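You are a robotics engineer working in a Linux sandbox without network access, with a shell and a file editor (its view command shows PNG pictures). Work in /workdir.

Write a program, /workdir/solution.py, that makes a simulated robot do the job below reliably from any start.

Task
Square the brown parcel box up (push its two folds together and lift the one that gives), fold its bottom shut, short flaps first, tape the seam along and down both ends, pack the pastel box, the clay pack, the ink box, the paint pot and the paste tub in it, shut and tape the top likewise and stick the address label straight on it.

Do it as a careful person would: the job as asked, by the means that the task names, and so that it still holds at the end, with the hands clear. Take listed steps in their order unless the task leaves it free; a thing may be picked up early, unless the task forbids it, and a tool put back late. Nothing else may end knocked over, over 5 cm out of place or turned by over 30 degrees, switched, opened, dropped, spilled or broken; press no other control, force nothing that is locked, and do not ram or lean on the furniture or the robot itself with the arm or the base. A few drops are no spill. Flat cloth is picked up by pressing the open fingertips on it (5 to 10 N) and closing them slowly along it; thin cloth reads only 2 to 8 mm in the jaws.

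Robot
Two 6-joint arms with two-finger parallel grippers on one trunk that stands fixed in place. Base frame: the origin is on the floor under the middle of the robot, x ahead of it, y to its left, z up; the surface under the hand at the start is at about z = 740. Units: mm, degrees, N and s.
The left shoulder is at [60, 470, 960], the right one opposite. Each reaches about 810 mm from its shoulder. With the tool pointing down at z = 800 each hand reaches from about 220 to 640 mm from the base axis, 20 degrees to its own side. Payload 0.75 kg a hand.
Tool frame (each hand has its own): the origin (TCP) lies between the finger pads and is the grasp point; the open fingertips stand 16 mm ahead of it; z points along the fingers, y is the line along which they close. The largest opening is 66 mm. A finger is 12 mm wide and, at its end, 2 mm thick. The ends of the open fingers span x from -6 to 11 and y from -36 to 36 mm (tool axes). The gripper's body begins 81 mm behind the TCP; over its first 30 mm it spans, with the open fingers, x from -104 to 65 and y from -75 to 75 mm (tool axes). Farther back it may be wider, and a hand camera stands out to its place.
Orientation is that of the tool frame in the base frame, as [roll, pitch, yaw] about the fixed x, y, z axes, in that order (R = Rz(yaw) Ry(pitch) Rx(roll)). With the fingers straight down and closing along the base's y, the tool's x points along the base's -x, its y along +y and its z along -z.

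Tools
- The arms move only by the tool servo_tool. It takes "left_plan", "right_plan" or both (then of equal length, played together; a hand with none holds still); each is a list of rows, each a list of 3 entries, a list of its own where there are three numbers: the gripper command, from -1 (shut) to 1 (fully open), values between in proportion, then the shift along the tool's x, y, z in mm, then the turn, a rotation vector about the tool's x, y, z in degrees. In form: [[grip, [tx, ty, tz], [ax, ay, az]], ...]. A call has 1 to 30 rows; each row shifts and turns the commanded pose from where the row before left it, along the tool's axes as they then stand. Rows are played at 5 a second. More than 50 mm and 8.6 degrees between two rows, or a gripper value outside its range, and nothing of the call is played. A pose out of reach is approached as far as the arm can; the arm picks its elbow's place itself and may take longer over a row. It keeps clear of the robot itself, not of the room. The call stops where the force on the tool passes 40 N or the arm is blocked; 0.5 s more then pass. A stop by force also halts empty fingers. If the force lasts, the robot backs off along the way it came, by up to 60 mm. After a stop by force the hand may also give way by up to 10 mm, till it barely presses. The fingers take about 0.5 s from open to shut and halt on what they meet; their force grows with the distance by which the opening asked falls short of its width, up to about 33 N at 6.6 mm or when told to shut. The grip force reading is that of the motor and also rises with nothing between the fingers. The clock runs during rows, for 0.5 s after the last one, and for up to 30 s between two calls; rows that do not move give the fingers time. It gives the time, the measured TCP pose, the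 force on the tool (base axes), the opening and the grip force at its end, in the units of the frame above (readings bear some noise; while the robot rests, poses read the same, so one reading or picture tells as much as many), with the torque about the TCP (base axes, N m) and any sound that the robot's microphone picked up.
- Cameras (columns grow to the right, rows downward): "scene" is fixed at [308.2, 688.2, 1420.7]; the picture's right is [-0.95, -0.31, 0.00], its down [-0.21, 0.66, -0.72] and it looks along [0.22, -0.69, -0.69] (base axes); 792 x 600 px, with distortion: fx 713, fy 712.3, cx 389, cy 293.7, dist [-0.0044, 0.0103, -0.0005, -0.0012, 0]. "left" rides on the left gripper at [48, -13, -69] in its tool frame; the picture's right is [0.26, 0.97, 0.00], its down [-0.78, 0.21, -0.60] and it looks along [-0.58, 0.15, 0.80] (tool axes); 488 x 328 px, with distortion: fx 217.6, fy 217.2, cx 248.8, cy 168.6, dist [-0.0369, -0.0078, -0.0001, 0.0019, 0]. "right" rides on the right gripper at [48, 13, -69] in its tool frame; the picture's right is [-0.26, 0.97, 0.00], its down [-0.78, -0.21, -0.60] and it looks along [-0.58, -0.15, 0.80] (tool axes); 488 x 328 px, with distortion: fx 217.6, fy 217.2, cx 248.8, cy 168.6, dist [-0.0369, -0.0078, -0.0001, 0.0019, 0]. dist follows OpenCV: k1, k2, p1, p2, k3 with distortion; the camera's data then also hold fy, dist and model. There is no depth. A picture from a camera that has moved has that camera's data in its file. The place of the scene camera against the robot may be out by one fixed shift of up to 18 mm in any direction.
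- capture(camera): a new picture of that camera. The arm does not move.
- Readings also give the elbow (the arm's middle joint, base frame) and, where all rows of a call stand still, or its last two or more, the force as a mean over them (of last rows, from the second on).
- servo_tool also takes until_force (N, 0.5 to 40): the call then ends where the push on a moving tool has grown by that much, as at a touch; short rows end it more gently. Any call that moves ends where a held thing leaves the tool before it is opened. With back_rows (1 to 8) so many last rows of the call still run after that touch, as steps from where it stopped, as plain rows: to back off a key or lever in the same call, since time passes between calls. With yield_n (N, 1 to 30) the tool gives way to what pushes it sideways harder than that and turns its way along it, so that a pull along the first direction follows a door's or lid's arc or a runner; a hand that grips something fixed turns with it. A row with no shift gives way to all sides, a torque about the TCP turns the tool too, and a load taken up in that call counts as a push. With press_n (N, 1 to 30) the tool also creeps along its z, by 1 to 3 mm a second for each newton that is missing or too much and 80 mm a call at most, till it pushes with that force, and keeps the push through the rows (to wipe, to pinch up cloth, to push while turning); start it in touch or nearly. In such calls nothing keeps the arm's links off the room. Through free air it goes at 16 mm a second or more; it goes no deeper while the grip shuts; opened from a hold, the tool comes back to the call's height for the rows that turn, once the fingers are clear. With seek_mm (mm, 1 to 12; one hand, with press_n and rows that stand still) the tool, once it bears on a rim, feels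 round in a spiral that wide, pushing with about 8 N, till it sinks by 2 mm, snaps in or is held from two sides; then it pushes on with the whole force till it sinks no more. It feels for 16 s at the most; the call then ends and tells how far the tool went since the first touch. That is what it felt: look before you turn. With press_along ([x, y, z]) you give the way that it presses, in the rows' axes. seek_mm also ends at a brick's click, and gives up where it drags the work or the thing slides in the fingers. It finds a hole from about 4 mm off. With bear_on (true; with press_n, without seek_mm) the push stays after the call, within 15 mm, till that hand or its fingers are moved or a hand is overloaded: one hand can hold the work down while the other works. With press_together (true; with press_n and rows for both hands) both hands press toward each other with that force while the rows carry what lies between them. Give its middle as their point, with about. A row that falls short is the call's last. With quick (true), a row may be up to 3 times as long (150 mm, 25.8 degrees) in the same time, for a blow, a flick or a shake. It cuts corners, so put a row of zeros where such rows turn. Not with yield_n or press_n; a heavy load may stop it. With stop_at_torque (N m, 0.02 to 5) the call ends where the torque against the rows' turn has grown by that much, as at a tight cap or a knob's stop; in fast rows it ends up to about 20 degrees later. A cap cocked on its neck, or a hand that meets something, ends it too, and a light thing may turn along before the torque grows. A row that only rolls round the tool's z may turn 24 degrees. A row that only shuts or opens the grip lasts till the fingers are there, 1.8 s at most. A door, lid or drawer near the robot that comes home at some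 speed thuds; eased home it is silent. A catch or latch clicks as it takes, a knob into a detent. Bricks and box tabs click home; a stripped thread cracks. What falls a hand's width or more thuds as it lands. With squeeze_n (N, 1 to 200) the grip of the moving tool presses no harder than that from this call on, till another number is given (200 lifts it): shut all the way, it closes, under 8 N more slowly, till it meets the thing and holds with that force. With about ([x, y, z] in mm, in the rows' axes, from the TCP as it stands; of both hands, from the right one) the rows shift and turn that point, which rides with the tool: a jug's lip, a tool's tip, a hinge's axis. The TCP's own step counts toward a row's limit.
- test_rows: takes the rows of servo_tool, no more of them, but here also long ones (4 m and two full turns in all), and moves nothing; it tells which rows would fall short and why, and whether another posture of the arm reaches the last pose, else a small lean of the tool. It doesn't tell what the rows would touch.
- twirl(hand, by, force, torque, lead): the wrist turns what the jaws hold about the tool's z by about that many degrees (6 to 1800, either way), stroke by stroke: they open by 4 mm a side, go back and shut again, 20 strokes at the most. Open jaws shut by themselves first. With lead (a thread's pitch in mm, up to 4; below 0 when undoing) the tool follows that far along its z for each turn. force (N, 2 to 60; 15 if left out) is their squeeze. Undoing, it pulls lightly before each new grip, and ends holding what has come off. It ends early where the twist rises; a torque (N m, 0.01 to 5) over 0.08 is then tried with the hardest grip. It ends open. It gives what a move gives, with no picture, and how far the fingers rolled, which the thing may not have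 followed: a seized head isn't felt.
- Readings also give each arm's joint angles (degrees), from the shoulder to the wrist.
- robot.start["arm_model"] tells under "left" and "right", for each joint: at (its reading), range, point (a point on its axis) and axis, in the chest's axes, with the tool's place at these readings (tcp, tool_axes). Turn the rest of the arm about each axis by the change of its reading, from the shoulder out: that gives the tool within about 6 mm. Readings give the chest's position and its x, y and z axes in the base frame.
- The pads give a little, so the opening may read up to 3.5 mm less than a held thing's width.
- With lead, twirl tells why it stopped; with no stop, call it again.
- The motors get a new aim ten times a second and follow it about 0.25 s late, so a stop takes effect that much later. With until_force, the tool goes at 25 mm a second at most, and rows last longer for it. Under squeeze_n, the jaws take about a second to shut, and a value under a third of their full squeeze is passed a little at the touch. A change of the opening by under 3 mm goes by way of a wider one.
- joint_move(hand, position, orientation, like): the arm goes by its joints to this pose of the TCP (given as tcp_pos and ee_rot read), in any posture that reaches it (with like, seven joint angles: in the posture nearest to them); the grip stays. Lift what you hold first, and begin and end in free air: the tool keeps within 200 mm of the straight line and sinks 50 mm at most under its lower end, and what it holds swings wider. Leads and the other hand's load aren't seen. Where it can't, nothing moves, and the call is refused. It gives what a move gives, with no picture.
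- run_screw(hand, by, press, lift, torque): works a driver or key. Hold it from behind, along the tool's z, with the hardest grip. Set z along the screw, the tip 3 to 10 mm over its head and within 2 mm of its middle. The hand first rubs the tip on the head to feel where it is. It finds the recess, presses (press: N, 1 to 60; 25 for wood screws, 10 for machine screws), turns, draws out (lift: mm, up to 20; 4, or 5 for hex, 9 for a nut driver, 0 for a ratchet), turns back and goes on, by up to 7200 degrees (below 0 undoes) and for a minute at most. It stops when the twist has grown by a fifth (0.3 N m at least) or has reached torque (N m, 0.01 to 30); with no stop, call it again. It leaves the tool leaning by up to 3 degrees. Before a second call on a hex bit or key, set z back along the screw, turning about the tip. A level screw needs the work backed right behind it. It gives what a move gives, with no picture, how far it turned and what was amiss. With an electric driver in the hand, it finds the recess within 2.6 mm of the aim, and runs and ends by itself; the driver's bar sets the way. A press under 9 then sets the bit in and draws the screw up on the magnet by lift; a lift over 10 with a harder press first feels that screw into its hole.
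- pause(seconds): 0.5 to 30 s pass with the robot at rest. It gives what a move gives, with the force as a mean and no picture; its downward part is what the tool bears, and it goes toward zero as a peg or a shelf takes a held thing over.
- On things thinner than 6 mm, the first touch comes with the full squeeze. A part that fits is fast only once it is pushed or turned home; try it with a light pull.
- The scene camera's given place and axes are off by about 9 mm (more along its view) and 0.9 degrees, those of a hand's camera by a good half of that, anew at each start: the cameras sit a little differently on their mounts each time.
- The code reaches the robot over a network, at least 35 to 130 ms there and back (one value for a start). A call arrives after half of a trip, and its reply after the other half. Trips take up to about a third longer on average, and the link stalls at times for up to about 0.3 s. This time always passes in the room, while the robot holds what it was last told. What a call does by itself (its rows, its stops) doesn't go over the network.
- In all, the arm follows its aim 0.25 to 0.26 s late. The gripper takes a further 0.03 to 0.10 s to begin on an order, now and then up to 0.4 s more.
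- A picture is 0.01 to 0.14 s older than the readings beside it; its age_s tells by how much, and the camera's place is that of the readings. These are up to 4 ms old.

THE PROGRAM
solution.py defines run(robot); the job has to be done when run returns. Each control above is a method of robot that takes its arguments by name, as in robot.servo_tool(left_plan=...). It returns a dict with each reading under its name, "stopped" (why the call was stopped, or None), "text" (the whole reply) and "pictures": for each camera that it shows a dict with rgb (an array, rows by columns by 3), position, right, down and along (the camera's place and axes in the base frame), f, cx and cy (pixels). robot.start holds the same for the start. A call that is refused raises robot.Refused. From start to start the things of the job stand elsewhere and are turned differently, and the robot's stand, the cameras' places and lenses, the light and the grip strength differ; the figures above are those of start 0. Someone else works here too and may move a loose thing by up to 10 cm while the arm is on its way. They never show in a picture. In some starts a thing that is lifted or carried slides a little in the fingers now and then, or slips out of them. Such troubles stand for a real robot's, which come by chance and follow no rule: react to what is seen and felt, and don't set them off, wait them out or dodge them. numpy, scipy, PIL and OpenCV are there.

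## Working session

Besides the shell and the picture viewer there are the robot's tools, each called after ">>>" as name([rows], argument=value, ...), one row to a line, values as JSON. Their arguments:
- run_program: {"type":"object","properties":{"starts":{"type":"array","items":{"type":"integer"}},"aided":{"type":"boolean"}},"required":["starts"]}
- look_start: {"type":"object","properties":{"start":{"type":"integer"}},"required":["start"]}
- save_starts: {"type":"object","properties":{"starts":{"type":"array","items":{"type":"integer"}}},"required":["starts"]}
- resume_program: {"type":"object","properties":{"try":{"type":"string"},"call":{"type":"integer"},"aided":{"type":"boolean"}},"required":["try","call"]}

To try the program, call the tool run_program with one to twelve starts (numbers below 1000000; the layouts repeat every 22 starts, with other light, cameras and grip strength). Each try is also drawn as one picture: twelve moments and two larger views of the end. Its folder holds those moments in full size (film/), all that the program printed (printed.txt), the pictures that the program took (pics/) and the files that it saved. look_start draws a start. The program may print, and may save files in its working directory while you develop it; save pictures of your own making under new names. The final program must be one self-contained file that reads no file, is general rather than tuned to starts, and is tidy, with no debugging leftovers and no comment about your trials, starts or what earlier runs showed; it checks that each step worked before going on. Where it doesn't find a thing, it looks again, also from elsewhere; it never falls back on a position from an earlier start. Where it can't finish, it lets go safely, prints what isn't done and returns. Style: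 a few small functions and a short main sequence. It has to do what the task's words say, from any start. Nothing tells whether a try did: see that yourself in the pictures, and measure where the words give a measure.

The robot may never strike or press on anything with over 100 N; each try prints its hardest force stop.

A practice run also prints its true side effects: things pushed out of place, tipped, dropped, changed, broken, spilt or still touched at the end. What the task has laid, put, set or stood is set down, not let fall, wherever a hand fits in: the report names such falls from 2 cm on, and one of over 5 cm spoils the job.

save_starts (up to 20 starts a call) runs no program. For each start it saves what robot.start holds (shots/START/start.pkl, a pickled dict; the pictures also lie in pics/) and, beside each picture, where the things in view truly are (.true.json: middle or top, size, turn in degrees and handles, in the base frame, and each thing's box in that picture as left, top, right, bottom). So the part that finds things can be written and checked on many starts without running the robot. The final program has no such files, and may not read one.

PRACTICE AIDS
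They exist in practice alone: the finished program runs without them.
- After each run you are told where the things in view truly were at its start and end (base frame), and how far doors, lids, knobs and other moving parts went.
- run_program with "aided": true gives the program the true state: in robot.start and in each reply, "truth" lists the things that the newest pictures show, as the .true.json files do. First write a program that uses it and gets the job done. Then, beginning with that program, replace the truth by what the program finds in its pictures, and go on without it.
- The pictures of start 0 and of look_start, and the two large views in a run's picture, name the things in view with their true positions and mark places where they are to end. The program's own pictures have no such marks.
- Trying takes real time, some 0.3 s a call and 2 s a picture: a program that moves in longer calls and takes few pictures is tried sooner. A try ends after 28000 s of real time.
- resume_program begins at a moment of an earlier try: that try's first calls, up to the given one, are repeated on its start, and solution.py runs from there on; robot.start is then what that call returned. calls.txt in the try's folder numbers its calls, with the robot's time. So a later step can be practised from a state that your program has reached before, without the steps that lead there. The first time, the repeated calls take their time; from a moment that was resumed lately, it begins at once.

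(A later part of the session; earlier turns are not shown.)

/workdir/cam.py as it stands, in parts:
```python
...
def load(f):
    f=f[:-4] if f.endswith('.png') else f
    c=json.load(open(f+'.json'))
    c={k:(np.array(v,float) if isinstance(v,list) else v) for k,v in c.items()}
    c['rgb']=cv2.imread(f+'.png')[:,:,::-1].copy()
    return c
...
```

```bash
cd /workdir; cat src/g_pack.py src/h_label.py src/z_main.py; cat dev.py
```

```text
# ---------------------------------------------------------------- moving the box

PACKING, SHUTTING = Place(382, 26, -25), Place(408, -22, -32)


def between_hands(place, u, z, roll, pitch=40, off=0, force=0):
    """The open left fingers and the shut right ones on opposite long walls; the left ones steer the box's roll."""
    left = place.R @ frame(vec(0, -cos(pitch), -sin(pitch)), x=Z) @ Rz(roll)
    right = Rz(-8) @ frame(vec(0, cos(35), -sin(35)), x=Z)
    return {"left": tip(place(u, 83.4 + off + 6 * sin(pitch), z), left, OPEN, force * (Z / 16 - place.v)),
            "right": tip(place(u, -86.4 - off, z), right, SHUT, force * (Z / 16 + place.v))}


def clasp(bot, u, z, roll, force):
    box = bot.box
    bot.go(**between_hands(box, u, 190, roll, off=45))
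    bot.move(**between_hands(box, u, z, roll, off=15))
    bot.settle(*HANDS)
    bot.move(step=5, **together(between_hands(box, u, z, roll), between_hands(box, u, z, roll, force=force)))


def unclasp(bot, place, u, z, model=OPEN_BOX, height=BOTTOM):
    bot.move(step=8, **between_hands(place, u, z, 180, off=25))
    bot.move(**between_hands(place, u, 230, 180, off=60))
    bot.box = place
    find_box(bot, model, height)


def slide_box(bot, goal, *looks):
    for _ in range(3):
        if bot.box.near(goal.pose, 14, 5):
            return
        clasp(bot, 0, 55, 180, 6)
        bot.move(step=10, **between_hands(goal, 0, 55, 180, force=6))
        unclasp(bot, goal, 0, 55, *looks)
    raise Trouble("the box does not slide")


def turn_over(bot):
    """turn the box over"""
    air = Place(425, -25, -28)
    clasp(bot, -35, 100, 0, 8)
    bot.move(step=15, swing=4, **together(between_hands(bot.box, -35, 160, 0, force=8), between_hands(air, 0, 175, 0, 0, force=8)))
    bot.move(swing=7.6, **together(*(between_hands(air, 0, 175, roll, 0, force=8) for roll in range(15, 181, 15))))
    bot.move(step=15, swing=4, **between_hands(PACKING, 35, 125, 180, force=8))
    bot.move(step=8, **between_hands(PACKING, 35, 61, 180, force=8))
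    unclasp(bot, PACKING, 35, 61)
    slide_box(bot, PACKING)


# ---------------------------------------------------------------- packing

UPRIGHT = np.diag([1., -1, -1])
OVER_TRAY = vec(520, 310, TABLE + 30)
OVER_GOODS = ((-60, 0, 290, 0), (-90, 70, 220, -30), (-90, -50, 220, 20), (20, 50, 240, -20))
BULK = np.array([(0, -60, -85), (0, 60, -85), (-82, 0, -115), (-40, 0, -118), (0, 0, -150), (0, 0, -200), (0, 0, -20)])


def colour_spots(view, good):
    return view.blobs(good.model.colour, good.model.groups(0, 0, 0)[0][:, 2].mean(), OVER_TRAY, 280)


def find_good(bot, good, first):
    """Look over the tray, and then straight at what seems to be the good, until two pictures agree."""
    def guesses(view):
        return [(*spot, yaw) for spot in colour_spots(view, good) for yaw in range(0, good.symmetry, 15)]
    target, bot.views = OVER_TRAY, []
    for k in range(first, first + 8):
        bot.views = look(bot, target, left=OVER_GOODS[k % 4]) + bot.views[:2]
        found = bot.eyes.locate(bot.views, good.model, guesses, (12, 12, 6))
        if found is not None:
            return Place(*found)
        glimpse = bot.eyes.locate(bot.views[:1], good.model, guesses, (12, 12, 6), 1, 6)
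        target = OVER_TRAY if glimpse is None else vec(*glimpse[:2], OVER_TRAY[2])
    raise Trouble(f"I cannot find the {good.name}")


def grip_on(good, place, R):
    return place(0, 0, TRAY + good.size[2] - good.depth) - 14 * R[:, 2]


def choose_grip(good, place, others, box):
    """The tool axes that reach the good with least roll, clear of the others and the box, and turn least on the way."""
    options, packed = [], inverse("left", *over_spot(box, good, 1, 60)[:2])[5]
    for k in range(0, 360, good.symmetry):
        for roll in range(-30, 31, 6):
            R = Rz(place.yaw + k) @ Rx(roll) @ Ry(good.tool[1]) @ UPRIGHT
            p = grip_on(good, place, R)
            if min(margin("left", p, R), margin("left", p - 80 * R[:, 2], R), margin("left", p + 100 * Z, R)) > 6:
                parts = p + np.array([(52, -13, -60), (0, 36, 10), (0, -36, 10)]) @ R.T
                room = min([max(np.hypot(*(part - top)[:2]) - 35, part[2] - top[2]) for part in parts for top in others] + [20])
                bulk = box.local(p + np.vstack([BULK, BULK - 80 * Z]) @ R.T)
                gap = np.linalg.norm(np.maximum(np.abs(bulk) - (114, 84, BOTTOM), 0), axis=1).min() - 28
                options.append((abs(roll) + abs(inverse("left", p, R)[5] - packed) / 30 - room - 1.5 * min(gap, 25), R))
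    if not options:
        raise Trouble(f"the {good.name} is out of reach")
    return min(options, key=lambda option: option[0])[1]


def pick_good(bot, good, others, first_look):
    """Grip a good after a close last look, and lift it."""
    place = find_good(bot, good, first_look)
    tops = [vec(*spot, TABLE + TRAY + other.size[2]) for other in others for view in bot.views for spot in colour_spots(view, other)[:1]]
    R = choose_grip(good, place, tops, bot.box)
    p = grip_on(good, place, R) - 80 * R[:, 2]
    bot.go(left=To(p + 90 * Z, eased("left", p + 90 * Z, R), OPEN))
    bot.move(left=To(p, R))
    bot.settle("left")
    for back in (45, 0):
        found = bot.eyes.fit(bot.eyes.snap("left"), good.model, [place.pose], (6, 6, 3), 8)
        if found is None:
            raise Trouble(f"the {good.name} is no longer where it was")
        place, R = Place(*found), Rz(found[2] - place.yaw) @ R
        bot.move(step=12, left=To(grip_on(good, place, R) - back * R[:, 2], R))
    bot.settle("left")
    bot.grip("left", SHUT)
    check_hold(bot, good)
    bot.move(left=To(bot.aim("left").p + 40 * Z))
    bot.rise("left", 235)
    check_hold(bot, good)


def check_hold(bot, good):
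    if not -6 < bot.width("left") - good.size[1] < 4:
        raise Trouble(f"the {good.name} is not in the fingers")


def over_spot(box, good, share, z):
    """The way point that holds a good z over the box's floor, and this share of the way from the middle to its spot."""
    R = box.R @ Rz(good.tool[0]) @ Ry(good.tool[1]) @ UPRIGHT
    p = box(share * good.spot[0], share * good.spot[1], 6 + z + good.size[2] - good.depth) - 14 * R[:, 2]
    return To(p, within_reach("left", p, R, 9))


WAY_IN = ((.45, 188), (.5, 140), (.72, 100), (.9, 60), (.97, 32))


def put_in(bot, good):
    """Lower a good onto its spot; if it meets something on the way, try again nearer to the corner."""
    way = [over_spot(bot.box, good, *at) for at in WAY_IN]
    bot.go(left=way[0])
    bot.settle("left")
    bot.move(step=15, left=way[1:])
    bot.settle("left")
    for share in (1, 1.1, .9):
        bot.move(step=6, left=[over_spot(bot.box, good, share, z) for z in (30, 0)])
        if (bot.pose("left")[0] - bot.aim("left").p)[2] < 11:
            break
    bot.grip("left", min(1, (good.size[1] + 12) / 33 - 1))
    bot.move(step=15, left=way[::-1])


def pack_good(bot, good, others, first_look):
    pick_good(bot, good, others, first_look)
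    put_in(bot, good)


def pack(bot):
    """pack the goods"""
    bot.go(right=park("right"))
    for k, good in enumerate(GOODS):
        if not any(attempt(bot, pack_good, good, GOODS[k + 1:], look, hands=["left"]) for look in range(5)):
            raise Trouble(f"I cannot get hold of the {good.name}")


def to_shutting(bot):
    """slide"""
    find_box(bot, OPEN_BOX, BOTTOM)
    slide_box(bot, SHUTTING)


# ---------------------------------------------------------------- the label

def find_label(bot):
    target = vec(670, -230, TABLE + 75)

    def guesses(view):
        return [(*spot, yaw) for spot in view.blobs("white", target[2], target, 230) for yaw in range(-45, 46, 15)]
    rounds = [{"right": spot} for spot in ((-110, -20, 230, 0), (-130, 60, 200, -20), (-100, -100, 200, 30))]
    return Place(*find(bot, "label", LABEL, guesses, (12, 12, 6), target, rounds, 1))


def level_grip(yaw, pitch):
    return Rz(yaw) @ frame(vec(cos(pitch), 0, -sin(pitch)), y=-Z)


PEELING = ((-117, 0, 120), (-102, 0, 83), (-56, 0, 80), (-72, 0, 87), (-107, 0, 100), (-167, 0, 135), (-180, 0, 215))


def label_skew(label):
    """The angle between hand and label at which the wrist can follow the peeling."""
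    return max(range(-32, 1, 4), key=lambda skew: skew / 20 + min(12, *(
        margin("right", label(*point), level_grip(label.yaw + skew, 20)) for point in PEELING)))


def take_label(bot, label, skew):
    """Pinch the label's free end and peel it off the feeder."""
    path = [To(label(*point)) for point in PEELING]
    bot.go(right=To(label(-150, 0, 220), level_grip(label.yaw + skew, 20), -.3))
    bot.move(right=path[:2])
    bot.settle("right")
    bot.move(step=8, right=path[2])
    bot.settle("right")
    bot.grip("right", SHUT)
    bot.move(step=6, right=path[3:5])
    bot.move(step=15, right=path[5:])


def stick_label(bot, skew):
    """Let the far end of the label down on the lid, pin it with the left hand, and wipe it on."""
    box, v = bot.box, -39
    finger = box.lean(-20, 38, 60)

    def hand(u, z):
        return To(box(u, v, TOP + z), level_grip(box.yaw + skew, 25))

    def wipe(u, z=-4):
        return tip(box(u, v, TOP + z), finger, SHUT, -4 * Z * (z < 0))
    bot.go(right=hand(-45, 110))
    bot.move(step=10, right=hand(-33, 80))
    bot.settle("right")
    bot.go(left=tip(box(20, 50, TOP + 90), finger, SHUT))
    bot.move(step=5, right=[hand(-35, 60), hand(-46, 40)])
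    bot.move(left=wipe(42, 25))
    bot.move(step=6, left=wipe(42))
    bot.move(step=5, right=hand(-56, 16))
    bot.move(step=8, left=wipe(2))
    bot.grip("right", -.6)
    bot.move(step=5, right=[hand(-70, 14), hand(-100, 22)])
    bot.move(right=To(box(-105, v - 45, TOP + 110), level_grip(box.yaw + skew, 50)))
    bot.move(step=8, left=wipe(-50))
    bot.move(left=[wipe(-50, 40), To(box(-20, 110, TOP + 130))])


def label(bot):
    """stick the label on"""
    bot.go(left=park("left"))
    label = find_label(bot)
    skew = label_skew(label)
    if skew < -12:
        slide_box(bot, Place(415, -35, SHUTTING.yaw - skew), PARCEL, TOP)
        bot.go(left=park("left"))
        label = find_label(bot)
    take_label(bot, label, skew)
    stick_label(bot, skew)
    bot.go(left=park("left"), right=park("right"))


# ---------------------------------------------------------------- the job

STEPS = (survey, make_room, open_up, stand_on_end, square_up, fold_bottom, tape_bottom, turn_over,
         pack, to_shutting, fold_top, tape_top, label)


def run(robot):
    bot = Worker(robot)
    for done, step in enumerate(STEPS):
        try:
            step(bot)
        except (Trouble, robot.Refused) as trouble:
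            let_go(bot, HANDS)
            print(f"Stopped: {trouble}. Not done: " + "; ".join(left.__doc__ for left in STEPS[done:]))
            return
    print("The parcel is packed, taped and labelled.")
"""Development harness: logging against the truth, collision warnings, snapshots, watchdog."""
import sys,glob,pickle,signal,time,re,copy,os,traceback,builtins,warnings,types
warnings.simplefilter('ignore')
import numpy as np,cv2
cv2.setNumThreads(1)
import ctypes
if not os.environ.get('NOMALLOC'): _c=ctypes.CDLL('libc.so.6');_c.mallopt(-3,1<<25);_c.mallopt(-1,1<<27)
np.set_printoptions(precision=1,suppress=True,linewidth=220)
SRC=''.join(open(f).read() for f in sorted(glob.glob('/workdir/src/*.py')))
import linecache
linecache.cache['build']=(len(SRC),None,SRC.splitlines(True),'build')
B=types.ModuleType('build');sys.modules['build']=B;exec(compile(SRC,'build','exec'),B.__dict__)
vec,Z=B.vec,B.Z
LOG=[None]
def log(*a):
    s=re.sub(r'\[ +','[',re.sub(r'  +',' ',' '.join(map(str,a)))).replace(',','')
    if LOG[0]: LOG[0].write(s+'\n');LOG[0].flush()
    elif 'WARN' in s or 'EXC' in s: builtins.print(s)
def I(v): return np.round(v).astype(int)
def where():
    f=sys._getframe(2);o=[]
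    while f:
        if f.f_code.co_filename=='build' and 'self' not in f.f_code.co_varnames and not f.f_code.co_name.startswith('<'): o.append(f'{f.f_code.co_name}:{f.f_lineno-f.f_code.co_firstlineno}')
        f=f.f_back
    return o[0] if o else '?'
def balls(h,p,R,g):
    q=B.inverse(h,p,R);el,w=B.links(h,q)[:2];o=16.5*(g+1);s=B.SIDE[h]
    A=[(0,k*(o+d),z,r) for k in(-1,1) for d,z,r in((1,10,6),(3,-4,9),(6,-20,14),(9,-42,22))]
    A+=[(0,y,-85,21) for y in(-60,-30,0,30,60)]+[(48,13*s,-69,16),(-10,0,-115,28),(-50,0,-118,22),(-82,0,-115,29),(0,0,-150,32),(0,0,-200,32)]
    A=np.array(A,float);P=np.c_[p+A[:,:3]@R.T,A[:,3]]
    return np.r_[P,[[*(w+(el-w)*t),30] for t in np.arange(.12,1.01,.11)]],q
def gap(A,C): return (np.linalg.norm(A[:,None,:3]-C[None,:,:3],axis=2)-A[:,None,3]-C[None,:,3]).min()
class Proxy:
    def __init__(s,robot,n=0): s.r,s.n,s.T,s.new,s.start,s.pic,s.k=robot,n,{},{},robot.start,None,0;s.Refused=robot.Refused;s.note(robot.start)
    def note(s,r):
        s.new={t['name'].replace('brown parcel ',''):t for t in r.get('truth',[])};s.T.update(s.new)
        for l in r.get('text','').split('\n'):
            if 'heard' in l or 'short by' in l: log(f'  #{s.n}',l)
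    def __getattr__(s,k):
        def call(**kw):
            r=getattr(s.r,k)(**kw);s.n+=1;s.note(r)
            if k=='capture': s.pic=r['pictures'][kw['camera']]
            return r
        return call
    def state(s):
        T=s.new;o=''
        if 'box' in T: b=T['box'];o+=f' | box{I(b["centre"])} y{b["yaw"]:.0f} t{b["tilt"]}'
        for k,t in sorted(T.items()):
            if k.startswith('box ') and 'now' in t and k!='box back wall' and abs(t['now'])>2.5 and not(k=='box right wall' and 'box left wall' in T): o+=' '+''.join(w[0] for w in k.split()[1:3])+f'{t["now"]:.0f}'
        return o
class Dry:
    class Refused(Exception): pass
    def __init__(s,n): s.start={k:v for k,v in pickle.load(open(f'/workdir/shots/{n}/start.pkl','rb')).items()};s.bot=None;s.rows=0
    def reply(s):
        r=dict(s.start,stopped=None,text='')
        for h,a in s.bot.arm.items():
            r[h+'_tcp_pos']=list(a.aim.p);r[h+'_ee_rot']=list(B.Rotation.from_matrix(a.aim.R).as_euler('xyz',degrees=True));r[h+'_width']=max(3,33*(a.aim.grip+1))
        return r
    def servo_tool(s,squeeze_n=0,**k): s.rows+=max(map(len,k.values()))+2.5;return s.reply()
    def pause(s,**k): return s.reply()
    def capture(s,camera): return s.start
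OBST={'h':None}
play0=B.Arms.play
def play(self,points,*more):
    w=where();worst={};now={h:self.aim(h) for h in B.HANDS};last={};free=sys._getframe(2).f_code.co_name=='go'
    for k in range(len(next(iter(points.values())))):
        now.update({h:p[k] for h,p in points.items()});A={h:balls(h,t.p,B.within_reach(h,t.p,t.R),t.grip) for h,t in now.items()};c={'arms':gap(A['left'][0],A['right'][0])-12}
        for h in points:
            P,q=A[h];m=np.minimum(q-B.LOWEST,B.HIGHEST-q);c[f'{h} J{m.argmin()+1}']=m.min()-2;c[h+' table']=(P[8:,2]-P[8:,3]).min()-743;c[h+' reach']=594-B.stretch(h,now[h].p,now[h].R)
            if h in last: c[h+' fast']=22-np.abs(q-last[h]).max()
            last[h]=q;N=P[P[:,0]-P[:,3]<175]
            if len(N): c[h+' stand']=(N[:,2]-N[:,3]).min()-840
            if free and OBST['h'] and self.box is not None:
                c[h+' box']=(np.linalg.norm(np.maximum(np.abs(self.box.local(P[:,:3]))-(114,84,OBST['h']),0),axis=1)-P[:,3]).min()-10
        for key,v in c.items():
            if v<worst.get(key,(0,))[0]: worst[key]=(v,k)
    if worst: log(f'  WARN {w}',{k:(round(float(v[0])),v[1]) for k,v in worst.items()})
    try: play0(self,points,*more)
    except B.Trouble:
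        log('  TEXT',[(k,v) for k,v in self.reply.items() if 'angles' in k]);raise
    finally:
        o=f'#{self.robot.n} {w} t{self.reply["clock"]:.0f}'
        for h in points: o+=f' {h[0]}:{I(self.fingertip(h))} e{I(self.pose(h)[0]-self.aim(h).p)} F{I(self.reply[h+"_contact_force"])} w{self.width(h):.0f}'
        g=self.robot.new.get('red tape gun');ro=getattr(self,'roller',None)
        if g and ro is not None and self.arm['right'].weight: o=re.sub(r' r:.*? w',' w',o)+f' RO{I(ro.at())} ld{I(ro.lead)} gun{I(self.box.local(vec(*g["centre"]))-ro.top*Z)} foot{g["foot_top_z"][0]-740-ro.top:.0f} t{g["tilt"]}';log(o)
        else: log(o+self.robot.state())
    for hook in HOOKS: hook(self,w)
HOOKS=[]
B.Arms.play=play
def over(v,model,x,col=(0,255,0),im=None):
    im=v.rgb.copy() if im is None else im;G=model.groups(*x[:-6]);W=B.outline(v,G,x[-6:])
    if len(W):
        for a,b in np.clip(v.pixels(W@v.local(np.vstack(G),x[-6:])),-2000,2000): cv2.line(im,tuple((a*16).astype(int)),tuple(((a*3+b*2)*3.2).astype(int)),col,1,cv2.LINE_AA,4)
    return im
def name_of(m): return next((k for k,v in vars(B).items() if v is m),None) or next((g.name.replace(" ","_") for g in B.GOODS if g.model is m),m.colour or 'model')
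def truth_of(name,T):
    try:
        if name in('FLAT_BOX','LYING_BOX'): b=T['box'];return vec(*b['centre'][:2],b['yaw']+90,*([wall(T)]*(name!='FLAT_BOX')))
        if name=='GUN': b=T['red tape gun'];return vec(*b['centre'][:2],b['yaw'])
        if name=='LABEL': b=T['address label'];return vec(*b['centre'][:2],b['yaw']+90)
        for g in B.GOODS:
            if g.name.replace(" ","_")==name: return vec(*T[g.name]['centre'][:2],T[g.name]['yaw'])
        b=T['box'];yaw=(b['yaw']+128)%180-128;a=wall(T);S=B.Rz(yaw);k=1 if (vec(*b['centre'])-vec(*T['box inside']['top']))@S[:,1]>0 else -1
        c=vec(*b['centre'])-k*S@vec(81.7*B.cos(a),81.7*B.sin(a),0);return vec(*c[:2],yaw,a)
    except Exception as e: return None
def wall(T): return T['box left wall']['now'] if 'box left wall' in T else T['box right wall']['now'] if 'box right wall' in T else 180-T['box back wall']['now']
snap0,fit0=B.Eyes.snap,B.Eyes.fit
def snap(self,camera,cover=True):
    v=snap0(self,camera,cover);r=self.arms.robot;v.n=r.n;v.T={**r.T};v.fresh=dict(r.new)
    if LOG[0]:
        pic=dict(r.pic);pic['rgb']=cv2.imencode('.jpg',np.asarray(pic['rgb'])[:,:,::-1],[cv2.IMWRITE_JPEG_QUALITY,97,cv2.IMWRITE_JPEG_SAMPLING_FACTOR,cv2.IMWRITE_JPEG_SAMPLING_FACTOR_444])[1]
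        pickle.dump(dict(cam=camera,pic=pic,r={k:x for k,x in self.arms.reply.items() if k!='pictures'},T=v.T,state=self.state,cov=self.cov,where=where(),box=self.arms.box),open(f'ov/{r.n:03d}.pkl','wb'))
    return v
def fit(self,view,model,guesses=None,doubt=None,least=12):
    t0=time.time();self.last=None;x=fit0(self,view,model,guesses,doubt,least);m=self.last;name=name_of(model);t=truth_of(name,view.T)
    if m is None: log(f'  fit {name} #{view.n} no guess');return x
    k=len(m.x)-6;e=None if t is None or not k else B.wrap(m.x[:k][:len(t)]-t[:k])
    log(f'  fit {name} #{view.n} {view.camera} {"ok" if x is not None else "NO"} q{m.quality:.2f} n{m.seen} s{m.score:.0f} x{m.x[:k]} err{e} {time.time()-t0:.1f}s')
    cv2.imwrite(f'ov/{view.n:03d}_{name}.jpg',over(view,model,m.x,(0,255,0) if x is not None else(255,0,255))[:,:,::-1]);return x
B.print=lambda *a:(log('  PRINT',*a),builtins.print(*a))
B.Worker.note=lambda s,*a:log('  NOTE',*a)
R0=B.Roller.__init__
def R1(s,bot,*a): R0(s,bot,*a);bot.roller=s
B.Roller.__init__=R1
def make(upto=None,resume=None,limit=1800,extra=None,only=None):
    def run(robot):
        def alarm(*a): raise SystemError('watchdog')
        signal.signal(signal.SIGALRM,alarm);signal.alarm(limit);t0=time.time()
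        dry=isinstance(robot,Dry)
        if not dry: LOG[0]=open('log.txt','w');os.makedirs('ov',exist_ok=True);B.Eyes.snap,B.Eyes.fit=snap,fit
        proxy=Proxy(robot);names=[s.__name__ for s in B.STEPS];first=0
        if resume and not dry:
            proxy.n,proxy.T,state=pickle.load(open(f'/workdir/runs/{resume[0]}/{resume[1]}.pkl','rb'));bot=B.Worker(proxy);eyes=state.pop('eyes');bot.__dict__.update(state);bot.eyes.state,bot.eyes.cov=eyes;first=names.index(resume[1]) if resume[1] in names else 0;[setattr(a,'sag',getattr(a,'sag',np.zeros(6))) for a in bot.arm.values()]
        else: bot=B.Worker(proxy)
        if dry: robot.bot=bot
        step=None
        try:
            for step in only or B.STEPS[first:names.index(upto)+1 if upto else None]:
                log(f'== {step.__name__} #{proxy.n} real {time.time()-t0:.0f}')
                OBST['h']=HEIGHTS.get(step.__name__)
                if not dry: pickle.dump((proxy.n,proxy.T,{**{k:v for k,v in vars(bot).items() if k not in('robot','eyes','reply','roller','views')},'reply':{k:v for k,v in bot.reply.items() if k!='pictures'},'eyes':(bot.eyes.state,bot.eyes.cov)}),open(f'{step.__name__}.pkl','wb'))
                step(bot)
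            if extra: extra(bot)
            builtins.print('DONE',f'{time.time()-t0:.0f}s');log('== done',bot.eyes.state[:12],bot.eyes.state[15:27])
        except Exception as e:
            tb=[f'{x.name}:{x.lineno}' for x in traceback.extract_tb(e.__traceback__)[1:]]
            log('EXC',repr(e)[:200],tb);dry or builtins.print('EXC',step and step.__name__,repr(e)[:120])
            if not dry and not isinstance(e,SystemError): proxy.capture(camera='scene')
        signal.alarm(0)
    return run
HEIGHTS={'square_up':252,'fold_bottom':252,'tape_bottom':176,'turn_over':176,'pack':172,'to_shutting':172,'fold_top':172,'tape_top':95,'label':95}
```

```bash
cd /workdir; cat sl.sh; cat t3.py; cat e.py; cat mont.py; ls runs | tail -12; for s in 13 9 3; do echo "--- $s"; grep -n "^==\|NOTE\|PRINT\|EXC" runs/089_start$s/log.txt | cut -c1-200; done
```

```text
#!/bin/bash
# sl.sh run from-pattern [to-pattern]: short log
sed -n "/$2/,/${3:-NEVER}/p" runs/$1/log.txt | sed 's/| box/|/; s/ t90//' | sed "${X:-s/ [a-z][a-z]-\?[0-9]\+//g}" | cut -c1-${W:-150}
from dev import *
from multiprocessing import Pool
class Fake:
    def capture(s,camera): return {'pictures':{camera:s.d['pic']}}
def load(f):
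    d=pickle.load(open(f,'rb'));d['pic']['rgb']=cv2.imdecode(d['pic']['rgb'],1)[:,:,::-1].copy();r=Fake();r.start=d['r'];r.d=d
    a=B.Worker(r);a.eyes.believe(d['state'][:36],d['cov'][:36,:36]);return d,a,a.eyes.snap(d['cam'])
def one(f):
    d,a,v=load(f);o=[];im=v.rgb.copy();st=a.eyes.state,a.eyes.cov
    for g in B.GOODS:
        t=truth_of(g.name.replace(' ','_'),d['T'])
        if t is None or t[1]<170 or not glob.glob(f[:-4]+'_'+g.name.split()[0]+'*.jpg'): continue
        a.eyes.believe(*st);a.eyes.last=None;v.fix=v.link@a.eyes.state[:36]
        x=B.spot_good(a,g,[v],vec(520,310,770));m=a.eyes.last
        if m is None: o.append(f'{g.name[:5]} none');continue
        e=m.x[:3]-t;e[2]=(e[2]+g.symmetry/2)%g.symmetry-g.symmetry/2 if g.symmetry>15 else 0
        o.append(f'{g.name[:5]} q{m.quality:.2f} n{m.seen} {I(e)}');over(v,g.model,m.x,(0,255,0) if x is not None else(255,0,255),im)
    n=f.split('/');n=n[1][1:].replace('_start','s')+'_'+n[3][:3];cv2.imwrite(f'v/g{n}.jpg',im[:,:,::-1]);return n+' '+d['where'][:4]+' '+re.sub(r'\[ +','[',re.sub(' +',' ',' | '.join(o)))
if __name__=='__main__':
    F=sorted({f[:f.index('/ov/')+7]+'.pkl' for k in('ink','pastel','clay','paint','paste') for f in glob.glob(f'runs/{sys.argv[1]}*/ov/*_{k}*.jpg')})
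    for l in Pool(4).map(one,F): print(l)
def sub(f,a,b,n=None):
    f=f if '/' in f or f.endswith('.py') else next(__import__('glob').iglob(f'/workdir/src/{f}_*.py'))
    s=open(f).read();assert a in s,(f,a);open(f,'w').write(s.replace(a,b))
def cut(f,a,z,b):
    """replace from a up to (not including) z"""
    f=f if '/' in f or f.endswith('.py') else next(__import__('glob').iglob(f'/workdir/src/{f}_*.py'))
    s=open(f).read();i=s.index(a);j=s.index(z,i+1) if z else len(s);open(f,'w').write(s[:i]+b+s[j:])
import sys,cv2,numpy as np,glob,os
# mont.py out cols scale files...
out,cols,sc=sys.argv[1],int(sys.argv[2]),float(sys.argv[3])
ims=[]
for f in sys.argv[4:]:
    crop=None
    if ':' in f: f,c=f.split(':'); crop=[int(x) for x in c.split(',')]
    im=cv2.imread(f)
    if crop: im=im[crop[1]:crop[3],crop[0]:crop[2]]
    im=cv2.resize(im,None,fx=sc,fy=sc,interpolation=cv2.INTER_CUBIC if sc>1 else cv2.INTER_AREA)
    cv2.putText(im,os.path.basename(f)[:-4],(4,14),0,0.5,(0,255,255),1)
    ims.append(im)
H=max(i.shape[0] for i in ims);W=max(i.shape[1] for i in ims)
rows=-(-len(ims)//cols)
M=np.zeros((rows*H,cols*W,3),np.uint8)
for k,i in enumerate(ims): M[k//cols*H:k//cols*H+i.shape[0],k%cols*W:k%cols*W+i.shape[1]]=i
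cv2.imwrite(out,M)
086_start8
086_start9
087_start0
088_start1
088_start13
088_start16
088_start3
088_start8
088_start9
089_start13
089_start3
089_start9
--- 13
1:== survey #0 real 0
18:== make_room #20 real 48
36:== open_up #38 real 91
74:== stand_on_end #77 real 219
91:== square_up #94 real 268
109:== fold_bottom #112 real 327
133:== tape_bottom #134 real 424
211: NOTE tape [59. 57. 59. 57. 58. 60. 58. 58. 59. 59. 61. 6. 13.]
289: NOTE tape [61. 59. 58. 56. 57. 59. 58. 58. 58. 60. 59. 54. 18.]
290:== turn_over #270 real 979
305:== pack #285 real 1033
438:== to_shutting #422 real 1389
453:== fold_top #438 real 1431
477:== tape_top #461 real 1525
555: NOTE tape [60. 61. 59. 58. 57. 58. 56. 58. 58. 57. 56. 49. 30.]
556:== label #527 real 1738
586:== done [0.3 -0.5 0.7 -1.5 1.2 1. -0.5 -3.4 1.8 -0.4 2.8 -1.4] [0.1 -0.1 0.1 -0.2 -1. -6.3 -3.9 -1.3 1.7 3.2 3.5 -8.9]
--- 9
1:== survey #0 real 0
18:== make_room #20 real 47
37:== open_up #39 real 96
73:== stand_on_end #76 real 223
90:== square_up #93 real 272
108:== fold_bottom #111 real 333
127:EXC Trouble('stopped in row 4 (right hand): the force on the tool passed its limit at 40 N (the readings are from after the stop); the commanded pose is now the measured one') ['fold_bottom:1336' 
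--- 3
1:== survey #0 real 0
18:== make_room #20 real 50
37:== open_up #39 real 102
74:== stand_on_end #77 real 235
93:== square_up #96 real 291
111:== fold_bottom #114 real 355
136:== tape_bottom #137 real 455
220: NOTE tape [63. 58. 60. 58. 61. 60. 59. 57. 58. 60. 59. 59. 20.]
221:== turn_over #205 real 900
236:== pack #220 real 959
309: PRINT Letting go to look again: I cannot find the clay pack.
356: PRINT Letting go to look again: I cannot find the clay pack.
400: PRINT Letting go to look again: I cannot find the clay pack.
468: PRINT Letting go to look again: stopped in row 2 (left hand): the force on the tool passed its limit at 44 N (the readings are from after the stop); the commanded pose is now the measured one.
508: PRINT Letting go to look again: I cannot find the ink box.
548: PRINT Letting go to look again: I cannot find the ink box.
588: PRINT Letting go to look again: I cannot find the ink box.
628: PRINT Letting go to look again: I cannot find the ink box.
632:EXC Trouble('I cannot get hold of the ink box') ['pack:1517']
```

```bash
cd /workdir; sed -n 236,312p runs/089_start3/log.txt | sed 's/| box/|/; s/ t90//' | cut -c1-170
```

```text
== pack #220 real 959
#221 pack:2 t442 r:[322 -332 1024] e[2 -2 0] F[-3 -1 -2] w66 |[406 101 787] y-26 fb90 lb90 lw88
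#222 look:2 t448 l:[403 279 939] e[-2 0 -1] F[-4 2 -1] w66 |[406 101 787] y-26 fb90 lb90 lw88
#223 look:2 t452 l:[474 311 962] e[0 1 -1] F[-3 2 -1] w66 |[406 101 787] y-26 fb90 lb90 lw88
 fit pastel_box #225 left ok q0.62 n18 s8 x[333.7 304.6 76.9] err[-5.3 3.6 -2.1] 0.1s
#226 look:2 t455 l:[275 343 902] e[1 -2 1] F[2 -2 1] w66 |[406 101 787] y-26 fb90 lb90 lw88
 fit pastel_box #228 left ok q0.50 n21 s6 x[343.1 303.5 77.4] err[4.1 2.5 -1.6] 0.1s
 fit pastel_box #225 left ok q0.49 n18 s5 x[340.6 303.7 77.4] err[1.6 2.7 -1.6] 0.0s
#229 pick_good:6 t460 l:[345 329 920] e[-1 0 0] F[-4 0 -1] w66 |[406 101 787] y-26 fb90 lb90 lw88
#230 pick_good:7 t461 l:[347 328 831] e[0 -1 2] F[1 0 1] w66 |[406 101 787] y-26 bb90 fb90 lb90 lw88
#231 pick_good:8 t462 l:[347 329 829] e[1 -1 0] F[0 -1 2] w66 |[406 101 787] y-26 bb90 fb90 lb90 lw88
 fit pastel_box #232 left ok q0.70 n29 s14 x[339.2 301.8 79.7] err[0.2 0.8 0.7] 0.0s
#233 pick_good:14 t464 l:[342 315 796] e[0 -1 0] F[1 0 2] w66 |[406 101 787] y-26 bb90 fb90 lb90 lw88
 fit pastel_box #234 left ok q0.71 n34 s17 x[339.1 301.7 79.7] err[0.1 0.7 0.7] 0.0s
#235 pick_good:14 t465 l:[340 299 755] e[1 -2 1] F[1 0 2] w66 |[406 101 787] y-26 bb90 fb90 lb90 lw88 rb90
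#236 pick_good:15 t466 l:[340 299 753] e[1 -2 -1] F[-4 0 1] w66 |[406 101 787] y-26 bb90 fb90 lb90 lw88 rb90
#237 pick_good:15 t467 l:[338 301 754] e[-1 0 0] F[4 -2 -3] w66 |[406 101 787] y-26 bb90 fb90 lb90 lw88 rb90
#238 pick_good:16 t469 l:[338 302 754] e[-1 1 0] F[3 -1 0] w51 |[406 101 787] y-26 bb90 fb90 lb90 lw88 rb90
#239 pick_good:18 t470 l:[338 302 794] e[-1 1 0] F[0 0 -4] w51 |[406 101 787] y-26 bb90 fb90 lb90 lw88 rb90
#240 pick_good:19 t472 l:[338 302 959] e[-1 1 -1] F[1 0 -4] w51 |[406 101 787] y-26 fb90 lb90 lw88
#241 put_in:3 t474 l:[359 25 941] e[-3 -1 -1] F[-3 5 -1] w51 |[406 101 787] y-26 lb90 lw88
#242 put_in:4 t475 l:[364 26 943] e[2 0 0] F[-3 4 -1] w51 |[406 101 787] y-26 bb90 lw88
#243 put_in:4 t476 l:[363 28 941] e[2 2 -1] F[4 -6 -1] w51 |[406 101 787] y-26 bb90 lw88
#244 put_in:5 t479 l:[356 22 788] e[5 -1 2] F[0 -1 2] w51 |[406 101 787] y-26 bb90 fb90 lb90 lw88 rb90
#245 put_in:6 t480 l:[351 25 784] e[1 1 -3] F[5 -6 -3] w51 |[406 100 788] y-26 bb90 fb90 lb90 lw88 rb90
#246 put_in:6 t481 l:[351 24 785] e[0 0 -2] F[4 -6 -4] w51 |[405 100 788] y-26 bb90 fb90 lb90 lw88 rb90
#247 put_in:8 t483 l:[351 21 763] e[1 -2 9] F[-3 4 10] w51 |[404 100 788] y-26 bb90 fb90 lb90 lw88 rb90
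#248 put_in:11 t484 l:[350 22 757] e[0 -1 3] F[1 -2 2] w64 |[404 100 788] y-26 bb90 fb90 lb90 lw88 rb90
#249 put_in:12 t488 l:[360 27 942] e[-1 1 0] F[0 0 -3] w64 |[404 100 788] y-26 bb90 lw88
#250 look:2 t492 l:[474 310 964] e[0 0 1] F[3 -3 0] w64 |[404 100 788] y-26 fb90 lb90 lw88
 fit clay_pack #252 no guess
#253 look:2 t500 l:[426 292 898] e[1 0 0] F[0 0 2] w64 |[404 100 788] y-26 fb90 lb90 lw88
#254 look:2 t504 l:[461 355 900] e[1 1 0] F[1 0 1] w64 |[404 100 788] y-26 fb90 lb90 lw88
 fit clay_pack #256 no guess
 fit clay_pack #256 no guess
#257 look:2 t512 l:[362 310 819] e[3 -1 1] F[-2 2 1] w64 |[404 100 788] y-26 bb90 fb90 lb90 lw88
#258 look:2 t516 l:[463 278 901] e[2 0 2] F[-3 4 0] w64 |[404 100 788] y-26 fb90 lb90 lw88
 fit clay_pack #260 left ok q0.47 n22 s6 x[409.2 245.5 80.1] err[0.2 3.5 1.1] 0.1s
 fit clay_pack #256 left NO q0.33 n5 s1 x[408.7 245.6 79.9] err[-0.3 3.6 0.9] 0.0s
 fit clay_pack #252 left NO q0.32 n11 s1 x[409.1 244.9 80.2] err[0.1 2.9 1.2] 0.0s
 fit clay_pack #256 no guess
 fit clay_pack #260 left ok q0.47 n22 s6 x[409.2 245.6 80.1] err[0.2 3.6 1.1] 0.1s
#261 look:2 t524 l:[404 294 877] e[1 0 1] F[4 -3 0] w64 |[404 100 788] y-26 fb90 lb90 lw88
#262 look:2 t527 l:[416 277 915] e[1 0 0] F[5 -2 0] w64 |[404 100 788] y-26 fb90 lb90 lw88
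 fit clay_pack #264 left NO q0.11 n18 s-2 x[414.9 280.9 75.4] err[5.9 38.9 -3.6] 0.1s
 fit clay_pack #260 left ok q0.47 n22 s6 x[409.2 245.8 80.1] err[0.2 3.8 1.1] 0.1s
 fit clay_pack #264 left NO q0.26 n22 s1 x[408.7 245. 80.1] err[-0.3 3. 1.1] 0.0s
 fit clay_pack #256 left NO q0.33 n5 s1 x[408.6 245.9 79.9] err[-0.4 3.9 0.9] 0.0s
 fit clay_pack #264 left NO q0.11 n18 s-2 x[414.9 280.9 75.4] err[5.9 38.9 -3.6] 0.1s
#265 look:2 t536 l:[449 304 936] e[1 2 1] F[-3 2 0] w64 |[404 100 788] y-26 fb90 lb90 lw88
#266 look:2 t540 l:[475 312 962] e[1 3 0] F[-3 3 -1] w64 |[404 100 788] y-26 fb90 lb90 lw88
 fit clay_pack #268 no guess
 fit clay_pack #264 left NO q0.11 n18 s-2 x[414.9 280.9 75.4] err[5.9 38.9 -3.6] 0.1s
 fit clay_pack #268 no guess
#269 look:2 t548 l:[426 293 898] e[1 0 0] F[1 0 2] w64 |[404 100 788] y-26 fb90 lb90 lw88
#270 look:2 t551 l:[461 355 899] e[0 1 -1] F[0 0 1] w64 |[404 100 788] y-26 fb90 lb90 lw88
 fit clay_pack #272 no guess
 fit clay_pack #268 no guess
 fit clay_pack #272 no guess
#273 look:2 t559 l:[361 311 820] e[2 0 2] F[-3 1 0] w64 |[404 100 788] y-26 bb90 fb90 lb90 lw88
#274 look:2 t563 l:[463 278 900] e[1 0 1] F[-3 3 1] w64 |[404 100 788] y-26 fb90 lb90 lw88
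 fit clay_pack #276 left ok q0.50 n22 s6 x[409.7 245.8 80.2] err[0.7 3.8 1.2] 0.1s
 fit clay_pack #272 left NO q0.24 n7 s0 x[409.1 245.8 80. ] err[0.1 3.8 1. ] 0.0s
 fit clay_pack #268 left NO q0.33 n11 s1 x[409.4 245.1 80.2] err[0.4 3.1 1.2] 0.0s
 fit clay_pack #272 no guess
 fit clay_pack #276 left ok q0.50 n22 s6 x[409.6 245.8 80.2] err[0.6 3.8 1.2] 0.1s
#277 look:2 t571 l:[404 294 877] e[1 0 1] F[4 -3 0] w64 |[404 100 788] y-26 fb90 lb90 lw88
#278 look:2 t574 l:[417 277 915] e[1 0 1] F[4 -2 0] w64 |[404 100 788] y-26 fb90 lb90 lw88
 fit clay_pack #280 left NO q0.10 n18 s-2 x[414.9 280.9 75.2] err[5.9 38.9 -3.8] 0.1s
 fit clay_pack #276 left ok q0.50 n22 s6 x[409.6 246.1 80.2] err[0.6 4.1 1.2] 0.1s
 fit clay_pack #280 left NO q0.24 n22 s1 x[409.1 245. 80.3] err[0.1 3. 1.3] 0.0s
 fit clay_pack #272 left NO q0.23 n7 s0 x[409.1 246. 80. ] err[0.1 4. 1. ] 0.0s
 fit clay_pack #280 left NO q0.10 n18 s-2 x[414.9 280.9 75.2] err[5.9 38.9 -3.8] 0.1s
 PRINT Letting go to look again: I cannot find the clay pack.
#281 release:1 t577 l:[417 277 915] e[1 0 1] F[2 -1 -1] w64 |[404 100 788] y-26 fb90 lb90 lw88
#282 release:2 t578 l:[404 289 939] e[-1 1 -1] F[1 0 -1] w64 |[404 100 788] y-26 fb90 lb90 lw88
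#283 let_go:8 t579 l:[405 290 1009] e[1 3 -2] F[1 -1 -3] w64 |[404 100 788] y-26 fb90 lb90 lw88
```

```bash
cd /workdir; sed -n 400,472p runs/089_start3/log.txt | sed 's/| box/|/; s/ t90//' | cut -c1-170
```

```text
 PRINT Letting go to look again: I cannot find the clay pack.
#349 release:1 t756 l:[458 354 897] e[-2 0 -3] F[-2 -1 1] w64 |[404 100 788] y-26 fb90 lb90 lw88
#350 release:2 t757 l:[440 367 917] e[0 0 -1] F[5 0 -1] w64 |[404 100 788] y-26 fb90 lb90 lw88
#351 let_go:8 t759 l:[440 371 1015] e[-1 3 -1] F[0 -1 -3] w64 |[404 100 788] y-26 lw88
#352 look:2 t760 l:[524 344 915] e[-2 3 0] F[-4 0 0] w64 |[404 100 788] y-26 fb90
 fit clay_pack #354 left ok q0.49 n6 s1 x[402.7 242.1 74.3] err[-6.3 0.1 -4.7] 0.1s
#355 look:2 t768 l:[403 268 932] e[2 0 3] F[4 -3 -1] w64 |[404 100 788] y-26 fb90 lb90 lw88
#356 look:2 t772 l:[360 240 967] e[3 -2 4] F[3 -3 0] w64 |[404 100 788] y-26 fb90 lb90 lw88
 fit clay_pack #358 left ok q0.53 n17 s6 x[410.1 248.3 74.8] err[1.1 6.3 -4.2] 0.1s
 fit clay_pack #354 left NO q0.17 n7 s-0 x[410.1 247.6 74.8] err[1.1 5.6 -4.2] 0.0s
 fit clay_pack #358 left ok q0.52 n17 s6 x[410. 248.3 74.8] err[1. 6.3 -4.2] 0.1s
#359 look:2 t780 l:[284 200 913] e[1 -1 2] F[5 -3 -1] w64 |[404 100 788] y-26 bb90 fb90 lb90 lw88
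#360 look:2 t784 l:[352 292 902] e[1 -2 2] F[3 -1 -2] w64 |[404 100 788] y-26 fb90 lb90 lw88
 fit clay_pack #362 left ok q0.44 n21 s5 x[406.8 245.8 78.6] err[-2.2 3.8 -0.4] 0.1s
 fit clay_pack #358 left ok q0.54 n17 s6 x[407.8 246.4 78.1] err[-1.2 4.4 -0.9] 0.0s
 fit clay_pack #354 left NO q0.37 n7 s1 x[407.9 245.7 78.3] err[-1.1 3.7 -0.7] 0.0s
#363 pick_good:6 t792 l:[416 287 917] e[1 4 -2] F[-5 1 -1] w64 |[404 100 788] y-26 fb90 lb90 lw88
#364 pick_good:7 t793 l:[417 285 831] e[2 3 2] F[0 1 1] w64 |[404 100 788] y-26 fb90 lb90 lw88 rb90
#365 pick_good:8 t794 l:[415 282 828] e[0 -1 -1] F[1 -1 3] w64 |[404 100 788] y-26 fb90 lb90 lw88 rb90
 fit clay_pack #366 left ok q0.69 n31 s15 x[409.2 244.2 79.3] err[0.2 2.2 0.3] 0.1s
#367 pick_good:14 t796 l:[414 263 796] e[1 -1 -2] F[2 0 2] w64 |[404 100 788] y-26 bb90 fb90 lb90 lw88 rb90
 fit clay_pack #368 left ok q0.71 n40 s20 x[409.5 244.3 79.4] err[0.5 2.3 0.4] 0.0s
#369 pick_good:14 t797 l:[410 242 757] e[1 -2 -1] F[-4 2 2] w64 |[404 100 788] y-26 bb90 fb90 lb90 lw88 rb90
#370 pick_good:15 t798 l:[411 242 757] e[2 -2 -1] F[4 -1 -3] w64 |[404 100 788] y-26 bb90 fb90 lb90 lw88 rb90
#371 pick_good:15 t800 l:[408 244 759] e[-1 1 1] F[5 -1 -4] w64 |[404 100 788] y-26 bb90 fb90 lb90 lw88 rb90
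#372 pick_good:16 t801 l:[408 245 759] e[-2 1 1] F[3 -2 0] w39 |[404 100 788] y-26 bb90 fb90 lb90 lw88 rb90
#373 pick_good:18 t802 l:[408 245 798] e[-1 1 -1] F[0 0 -5] w39 |[404 100 788] y-26 bb90 fb90 lb90 lw88 rb90
#374 pick_good:19 t804 l:[409 246 956] e[0 3 -4] F[0 0 -3] w39 |[404 100 788] y-26 fb90 lb90 lw88
#375 put_in:3 t809 l:[402 30 947] e[1 -1 1] F[-3 7 -3] w39 |[407 88 788] y-31 fb90 lw88
#376 put_in:4 t810 l:[401 31 944] e[0 0 -2] F[5 -9 -1] w39 |[407 88 788] y-31 fb90 lw88
#377 put_in:4 t811 l:[400 32 945] e[0 1 -1] F[0 -1 -4] w39 |[407 88 788] y-31 fb90 lw88
#378 put_in:5 t814 l:[436 31 791] e[1 -1 1] F[-4 6 0] w39 |[407 91 787] y-30 bb90 fb90 lb90 rb90 rw88
#379 put_in:6 t815 l:[435 32 788] e[0 -1 -2] F[5 -9 -4] w39 |[407 91 788] y-30 bb90 fb90 lb90 rb90 rw88
#380 put_in:6 t816 l:[437 32 794] e[1 -1 3] F[4 -7 -3] w39 |[407 92 788] y-29 bb90 fb90 lb90 rb90 rw88
#381 put_in:8 t818 l:[439 32 762] e[2 -1 3] F[-4 5 3] w39 |[407 92 788] y-29 bb90 fb90 lb90 rb90 rw88
#382 put_in:11 t819 l:[439 32 760] e[2 -1 1] F[-4 6 2] w52 |[407 92 787] y-29 bb90 fb90 lb90 rb90 rw88
#383 put_in:12 t823 l:[404 31 948] e[3 0 2] F[0 -1 -2] w52 |[407 92 787] y-29 lw88 rb90
#384 look:2 t829 l:[475 310 965] e[1 0 2] F[4 -3 0] w66 |[407 92 787] y-29 fb90 lb90 lw88
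 fit ink_box #386 left NO q0.37 n12 s2 x[488.7 237.5 13.1] err[1.7 15.5 -65.9] 0.1s
#387 look:2 t837 l:[425 292 898] e[1 0 0] F[0 1 1] w66 |[407 92 787] y-29 fb90 lb90 lw88
#388 look:2 t841 l:[460 355 900] e[-1 0 0] F[1 0 2] w66 |[407 92 787] y-29 fb90 lb90 lw88
 fit ink_box #390 left ok q0.52 n15 s5 x[484.6 226.8 -2.1] err[-2.4 4.8 -81.1] 0.1s
 fit ink_box #386 left NO q0.33 n8 s1 x[484.7 226.5 -2.5] err[-2.3 4.5 -81.5] 0.0s
 fit ink_box #390 left ok q0.52 n15 s5 x[484.6 226.8 -2.1] err[-2.4 4.8 -81.1] 0.1s
#391 look:2 t849 l:[335 249 818] e[2 -2 0] F[-3 3 1] w66 |[407 92 787] y-29 bb90 fb90 lb90 lw88 rb90
 WARN look:2 {'left box': (-25 5)}
#392 look:2 t853 l:[428 190 902] e[1 -4 4] F[-2 2 3] w66 |[396 76 787] y-41 fb90 lb90 lt-34 lw88
 fit ink_box #394 left ok q0.58 n20 s7 x[487.2 228.7 77.6] err[0.2 6.7 -1.4] 0.1s
 fit ink_box #390 left ok q0.54 n15 s5 x[485.7 227.8 78.4] err[-1.3 5.8 -0.6] 0.0s
 fit ink_box #386 left NO q0.40 n8 s2 x[485.5 227.5 78.1] err[-1.5 5.5 -0.9] 0.0s
 WARN pick_good:6 {'left box': (-18 1)}
#395 pick_good:6 t858 l:[496 276 936] e[1 3 -2] F[-6 0 0] w66 |[405 77 787] y-45 fb90 lb90 lt-16 lw88
#396 pick_good:7 t860 l:[496 275 849] e[1 2 1] F[2 -1 2] w66 |[405 77 787] y-45 fb90 lb90 lt-16 lw88
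#397 pick_good:8 t861 l:[494 272 847] e[-1 -1 -1] F[-6 2 1] w66 |[405 77 787] y-45 fb90 lb90 lt-16 lw88
#398 pick_good:8 t862 l:[494 272 848] e[-1 -1 0] F[-6 1 0] w66 |[405 77 787] y-45 fb90 lb90 lt-16 lw88
 fit ink_box #399 left ok q0.63 n28 s12 x[487.8 224.7 79. ] err[0.8 2.7 -0. ] 0.0s
#400 pick_good:14 t863 l:[492 249 820] e[0 0 1] F[2 0 3] w66 |[405 77 787] y-45 fb90 lb90 lt-16 lw88 rb90
 fit ink_box #401 left ok q0.58 n35 s13 x[488.1 224.7 79.1] err[1.1 2.7 0.1] 0.0s
#402 pick_good:14 t865 l:[488 222 785] e[0 -1 1] F[-1 1 2] w66 |[405 77 787] y-45 fb90 lb90 lt-16 lw88 rb90
#403 pick_good:15 t866 l:[487 224 781] e[-1 1 -3] F[-3 1 1] w66 |[405 77 787] y-45 fb90 lb90 lt-16 lw88 rb90
#404 pick_good:15 t867 l:[487 224 784] e[-1 0 0] F[0 0 -3] w66 |[405 77 787] y-45 fb90 lb90 lt-16 lw88 rb90
#405 pick_good:16 t868 l:[488 222 786] e[0 -1 3] F[-1 -1 0] w41 |[405 77 787] y-45 fb90 lb90 lt-16 lw88 rb90
#406 pick_good:18 t870 l:[488 224 821] e[0 0 -2] F[1 -1 -4] w41 |[405 77 787] y-45 fb90 lb90 lt-16 lw88 rb90
#407 pick_good:19 t871 l:[486 228 961] e[-2 4 -1] F[0 -1 -4] w41 |[405 77 787] y-45 fb90 lb90 lt-16 lw88
#408 put_in:3 t874 l:[391 -4 971] e[-1 0 0] F[4 -6 -2] w41 |[405 77 787] y-45 fb90 lt-16 rb90 rw88
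#409 put_in:5 t876 l:[428 -48 852] e[11 -7 36] F[-9 12 25] w41 |[416 60 787] y-43 bb90 fb90 rb90 rw88
 TEXT [('left_joint angles' [50.7 39.1 0.0 78.0 26.4 26.0 -36.4]) ('right_joint angles' [28.0 -12.2 0.0 106.8 -1.3 84.3 30.2])]
#410 put_in:6 t878 l:[428 -50 853] e[0 0 0] F[0 1 2] w41 |[417 59 787] y-43 bb90 fb90 rb90 rw88
 PRINT Letting go to look again: stopped in row 2 (left hand): the force on the tool passed its limit at 44 N (the readings are from after the stop); the commanded pose i
#411 release:1 t879 l:[428 -51 855] e[0 -1 1] F[-2 2 2] w61 |[417 59 787] y-43 bb90 fb90 rb90 rw88
#412 release:2 t880 l:[415 -35 864] e[-5 -3 -12] F[4 -7 -4] w61 |[417 59 787] y-43 bb90 fb90 rb90 rw88
#413 let_go:8 t882 l:[421 -32 1006] e[1 0 -6] F[0 -1 -3] w61 |[417 59 787] y-43 fb90 lt-16 rb90 rw88
#414 look:2 t888 l:[462 355 899] e[1 0 -1] F[5 0 -3] w66 |[417 59 787] y-43 fb90 lt-16 lw88
```

```bash
cd /workdir; ls runs/089_start3/pics | head -5; python3 - <<'E'
import pickle,cv2,numpy as np
for n in (225,252,256,260,264,354,386,390,394):
    d=pickle.load(open(f'runs/089_start3/ov/{n}.pkl','rb')) if 0 else None
E
cat > pk.py <<'E'
# pk.py run n n n : writes v/p<n>.jpg of raw pictures
from dev import *
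for n in sys.argv[2:]:
    d=pickle.load(open(f'runs/{sys.argv[1]}/ov/{int(n):03d}.pkl','rb'));cv2.imwrite(f'v/p{n}.jpg',cv2.imdecode(d['pic']['rgb'],1))
E
python3 pk.py 089_start3 225 252 256 260 264 354 386 390 394; python3 mont.py v/a.png 3 1 v/p{225,252,256,260,264,354,386,390,394}.jpg
```

```text
000_left.json
000_left.png
000_right.json
000_right.png
000_scene.json
```

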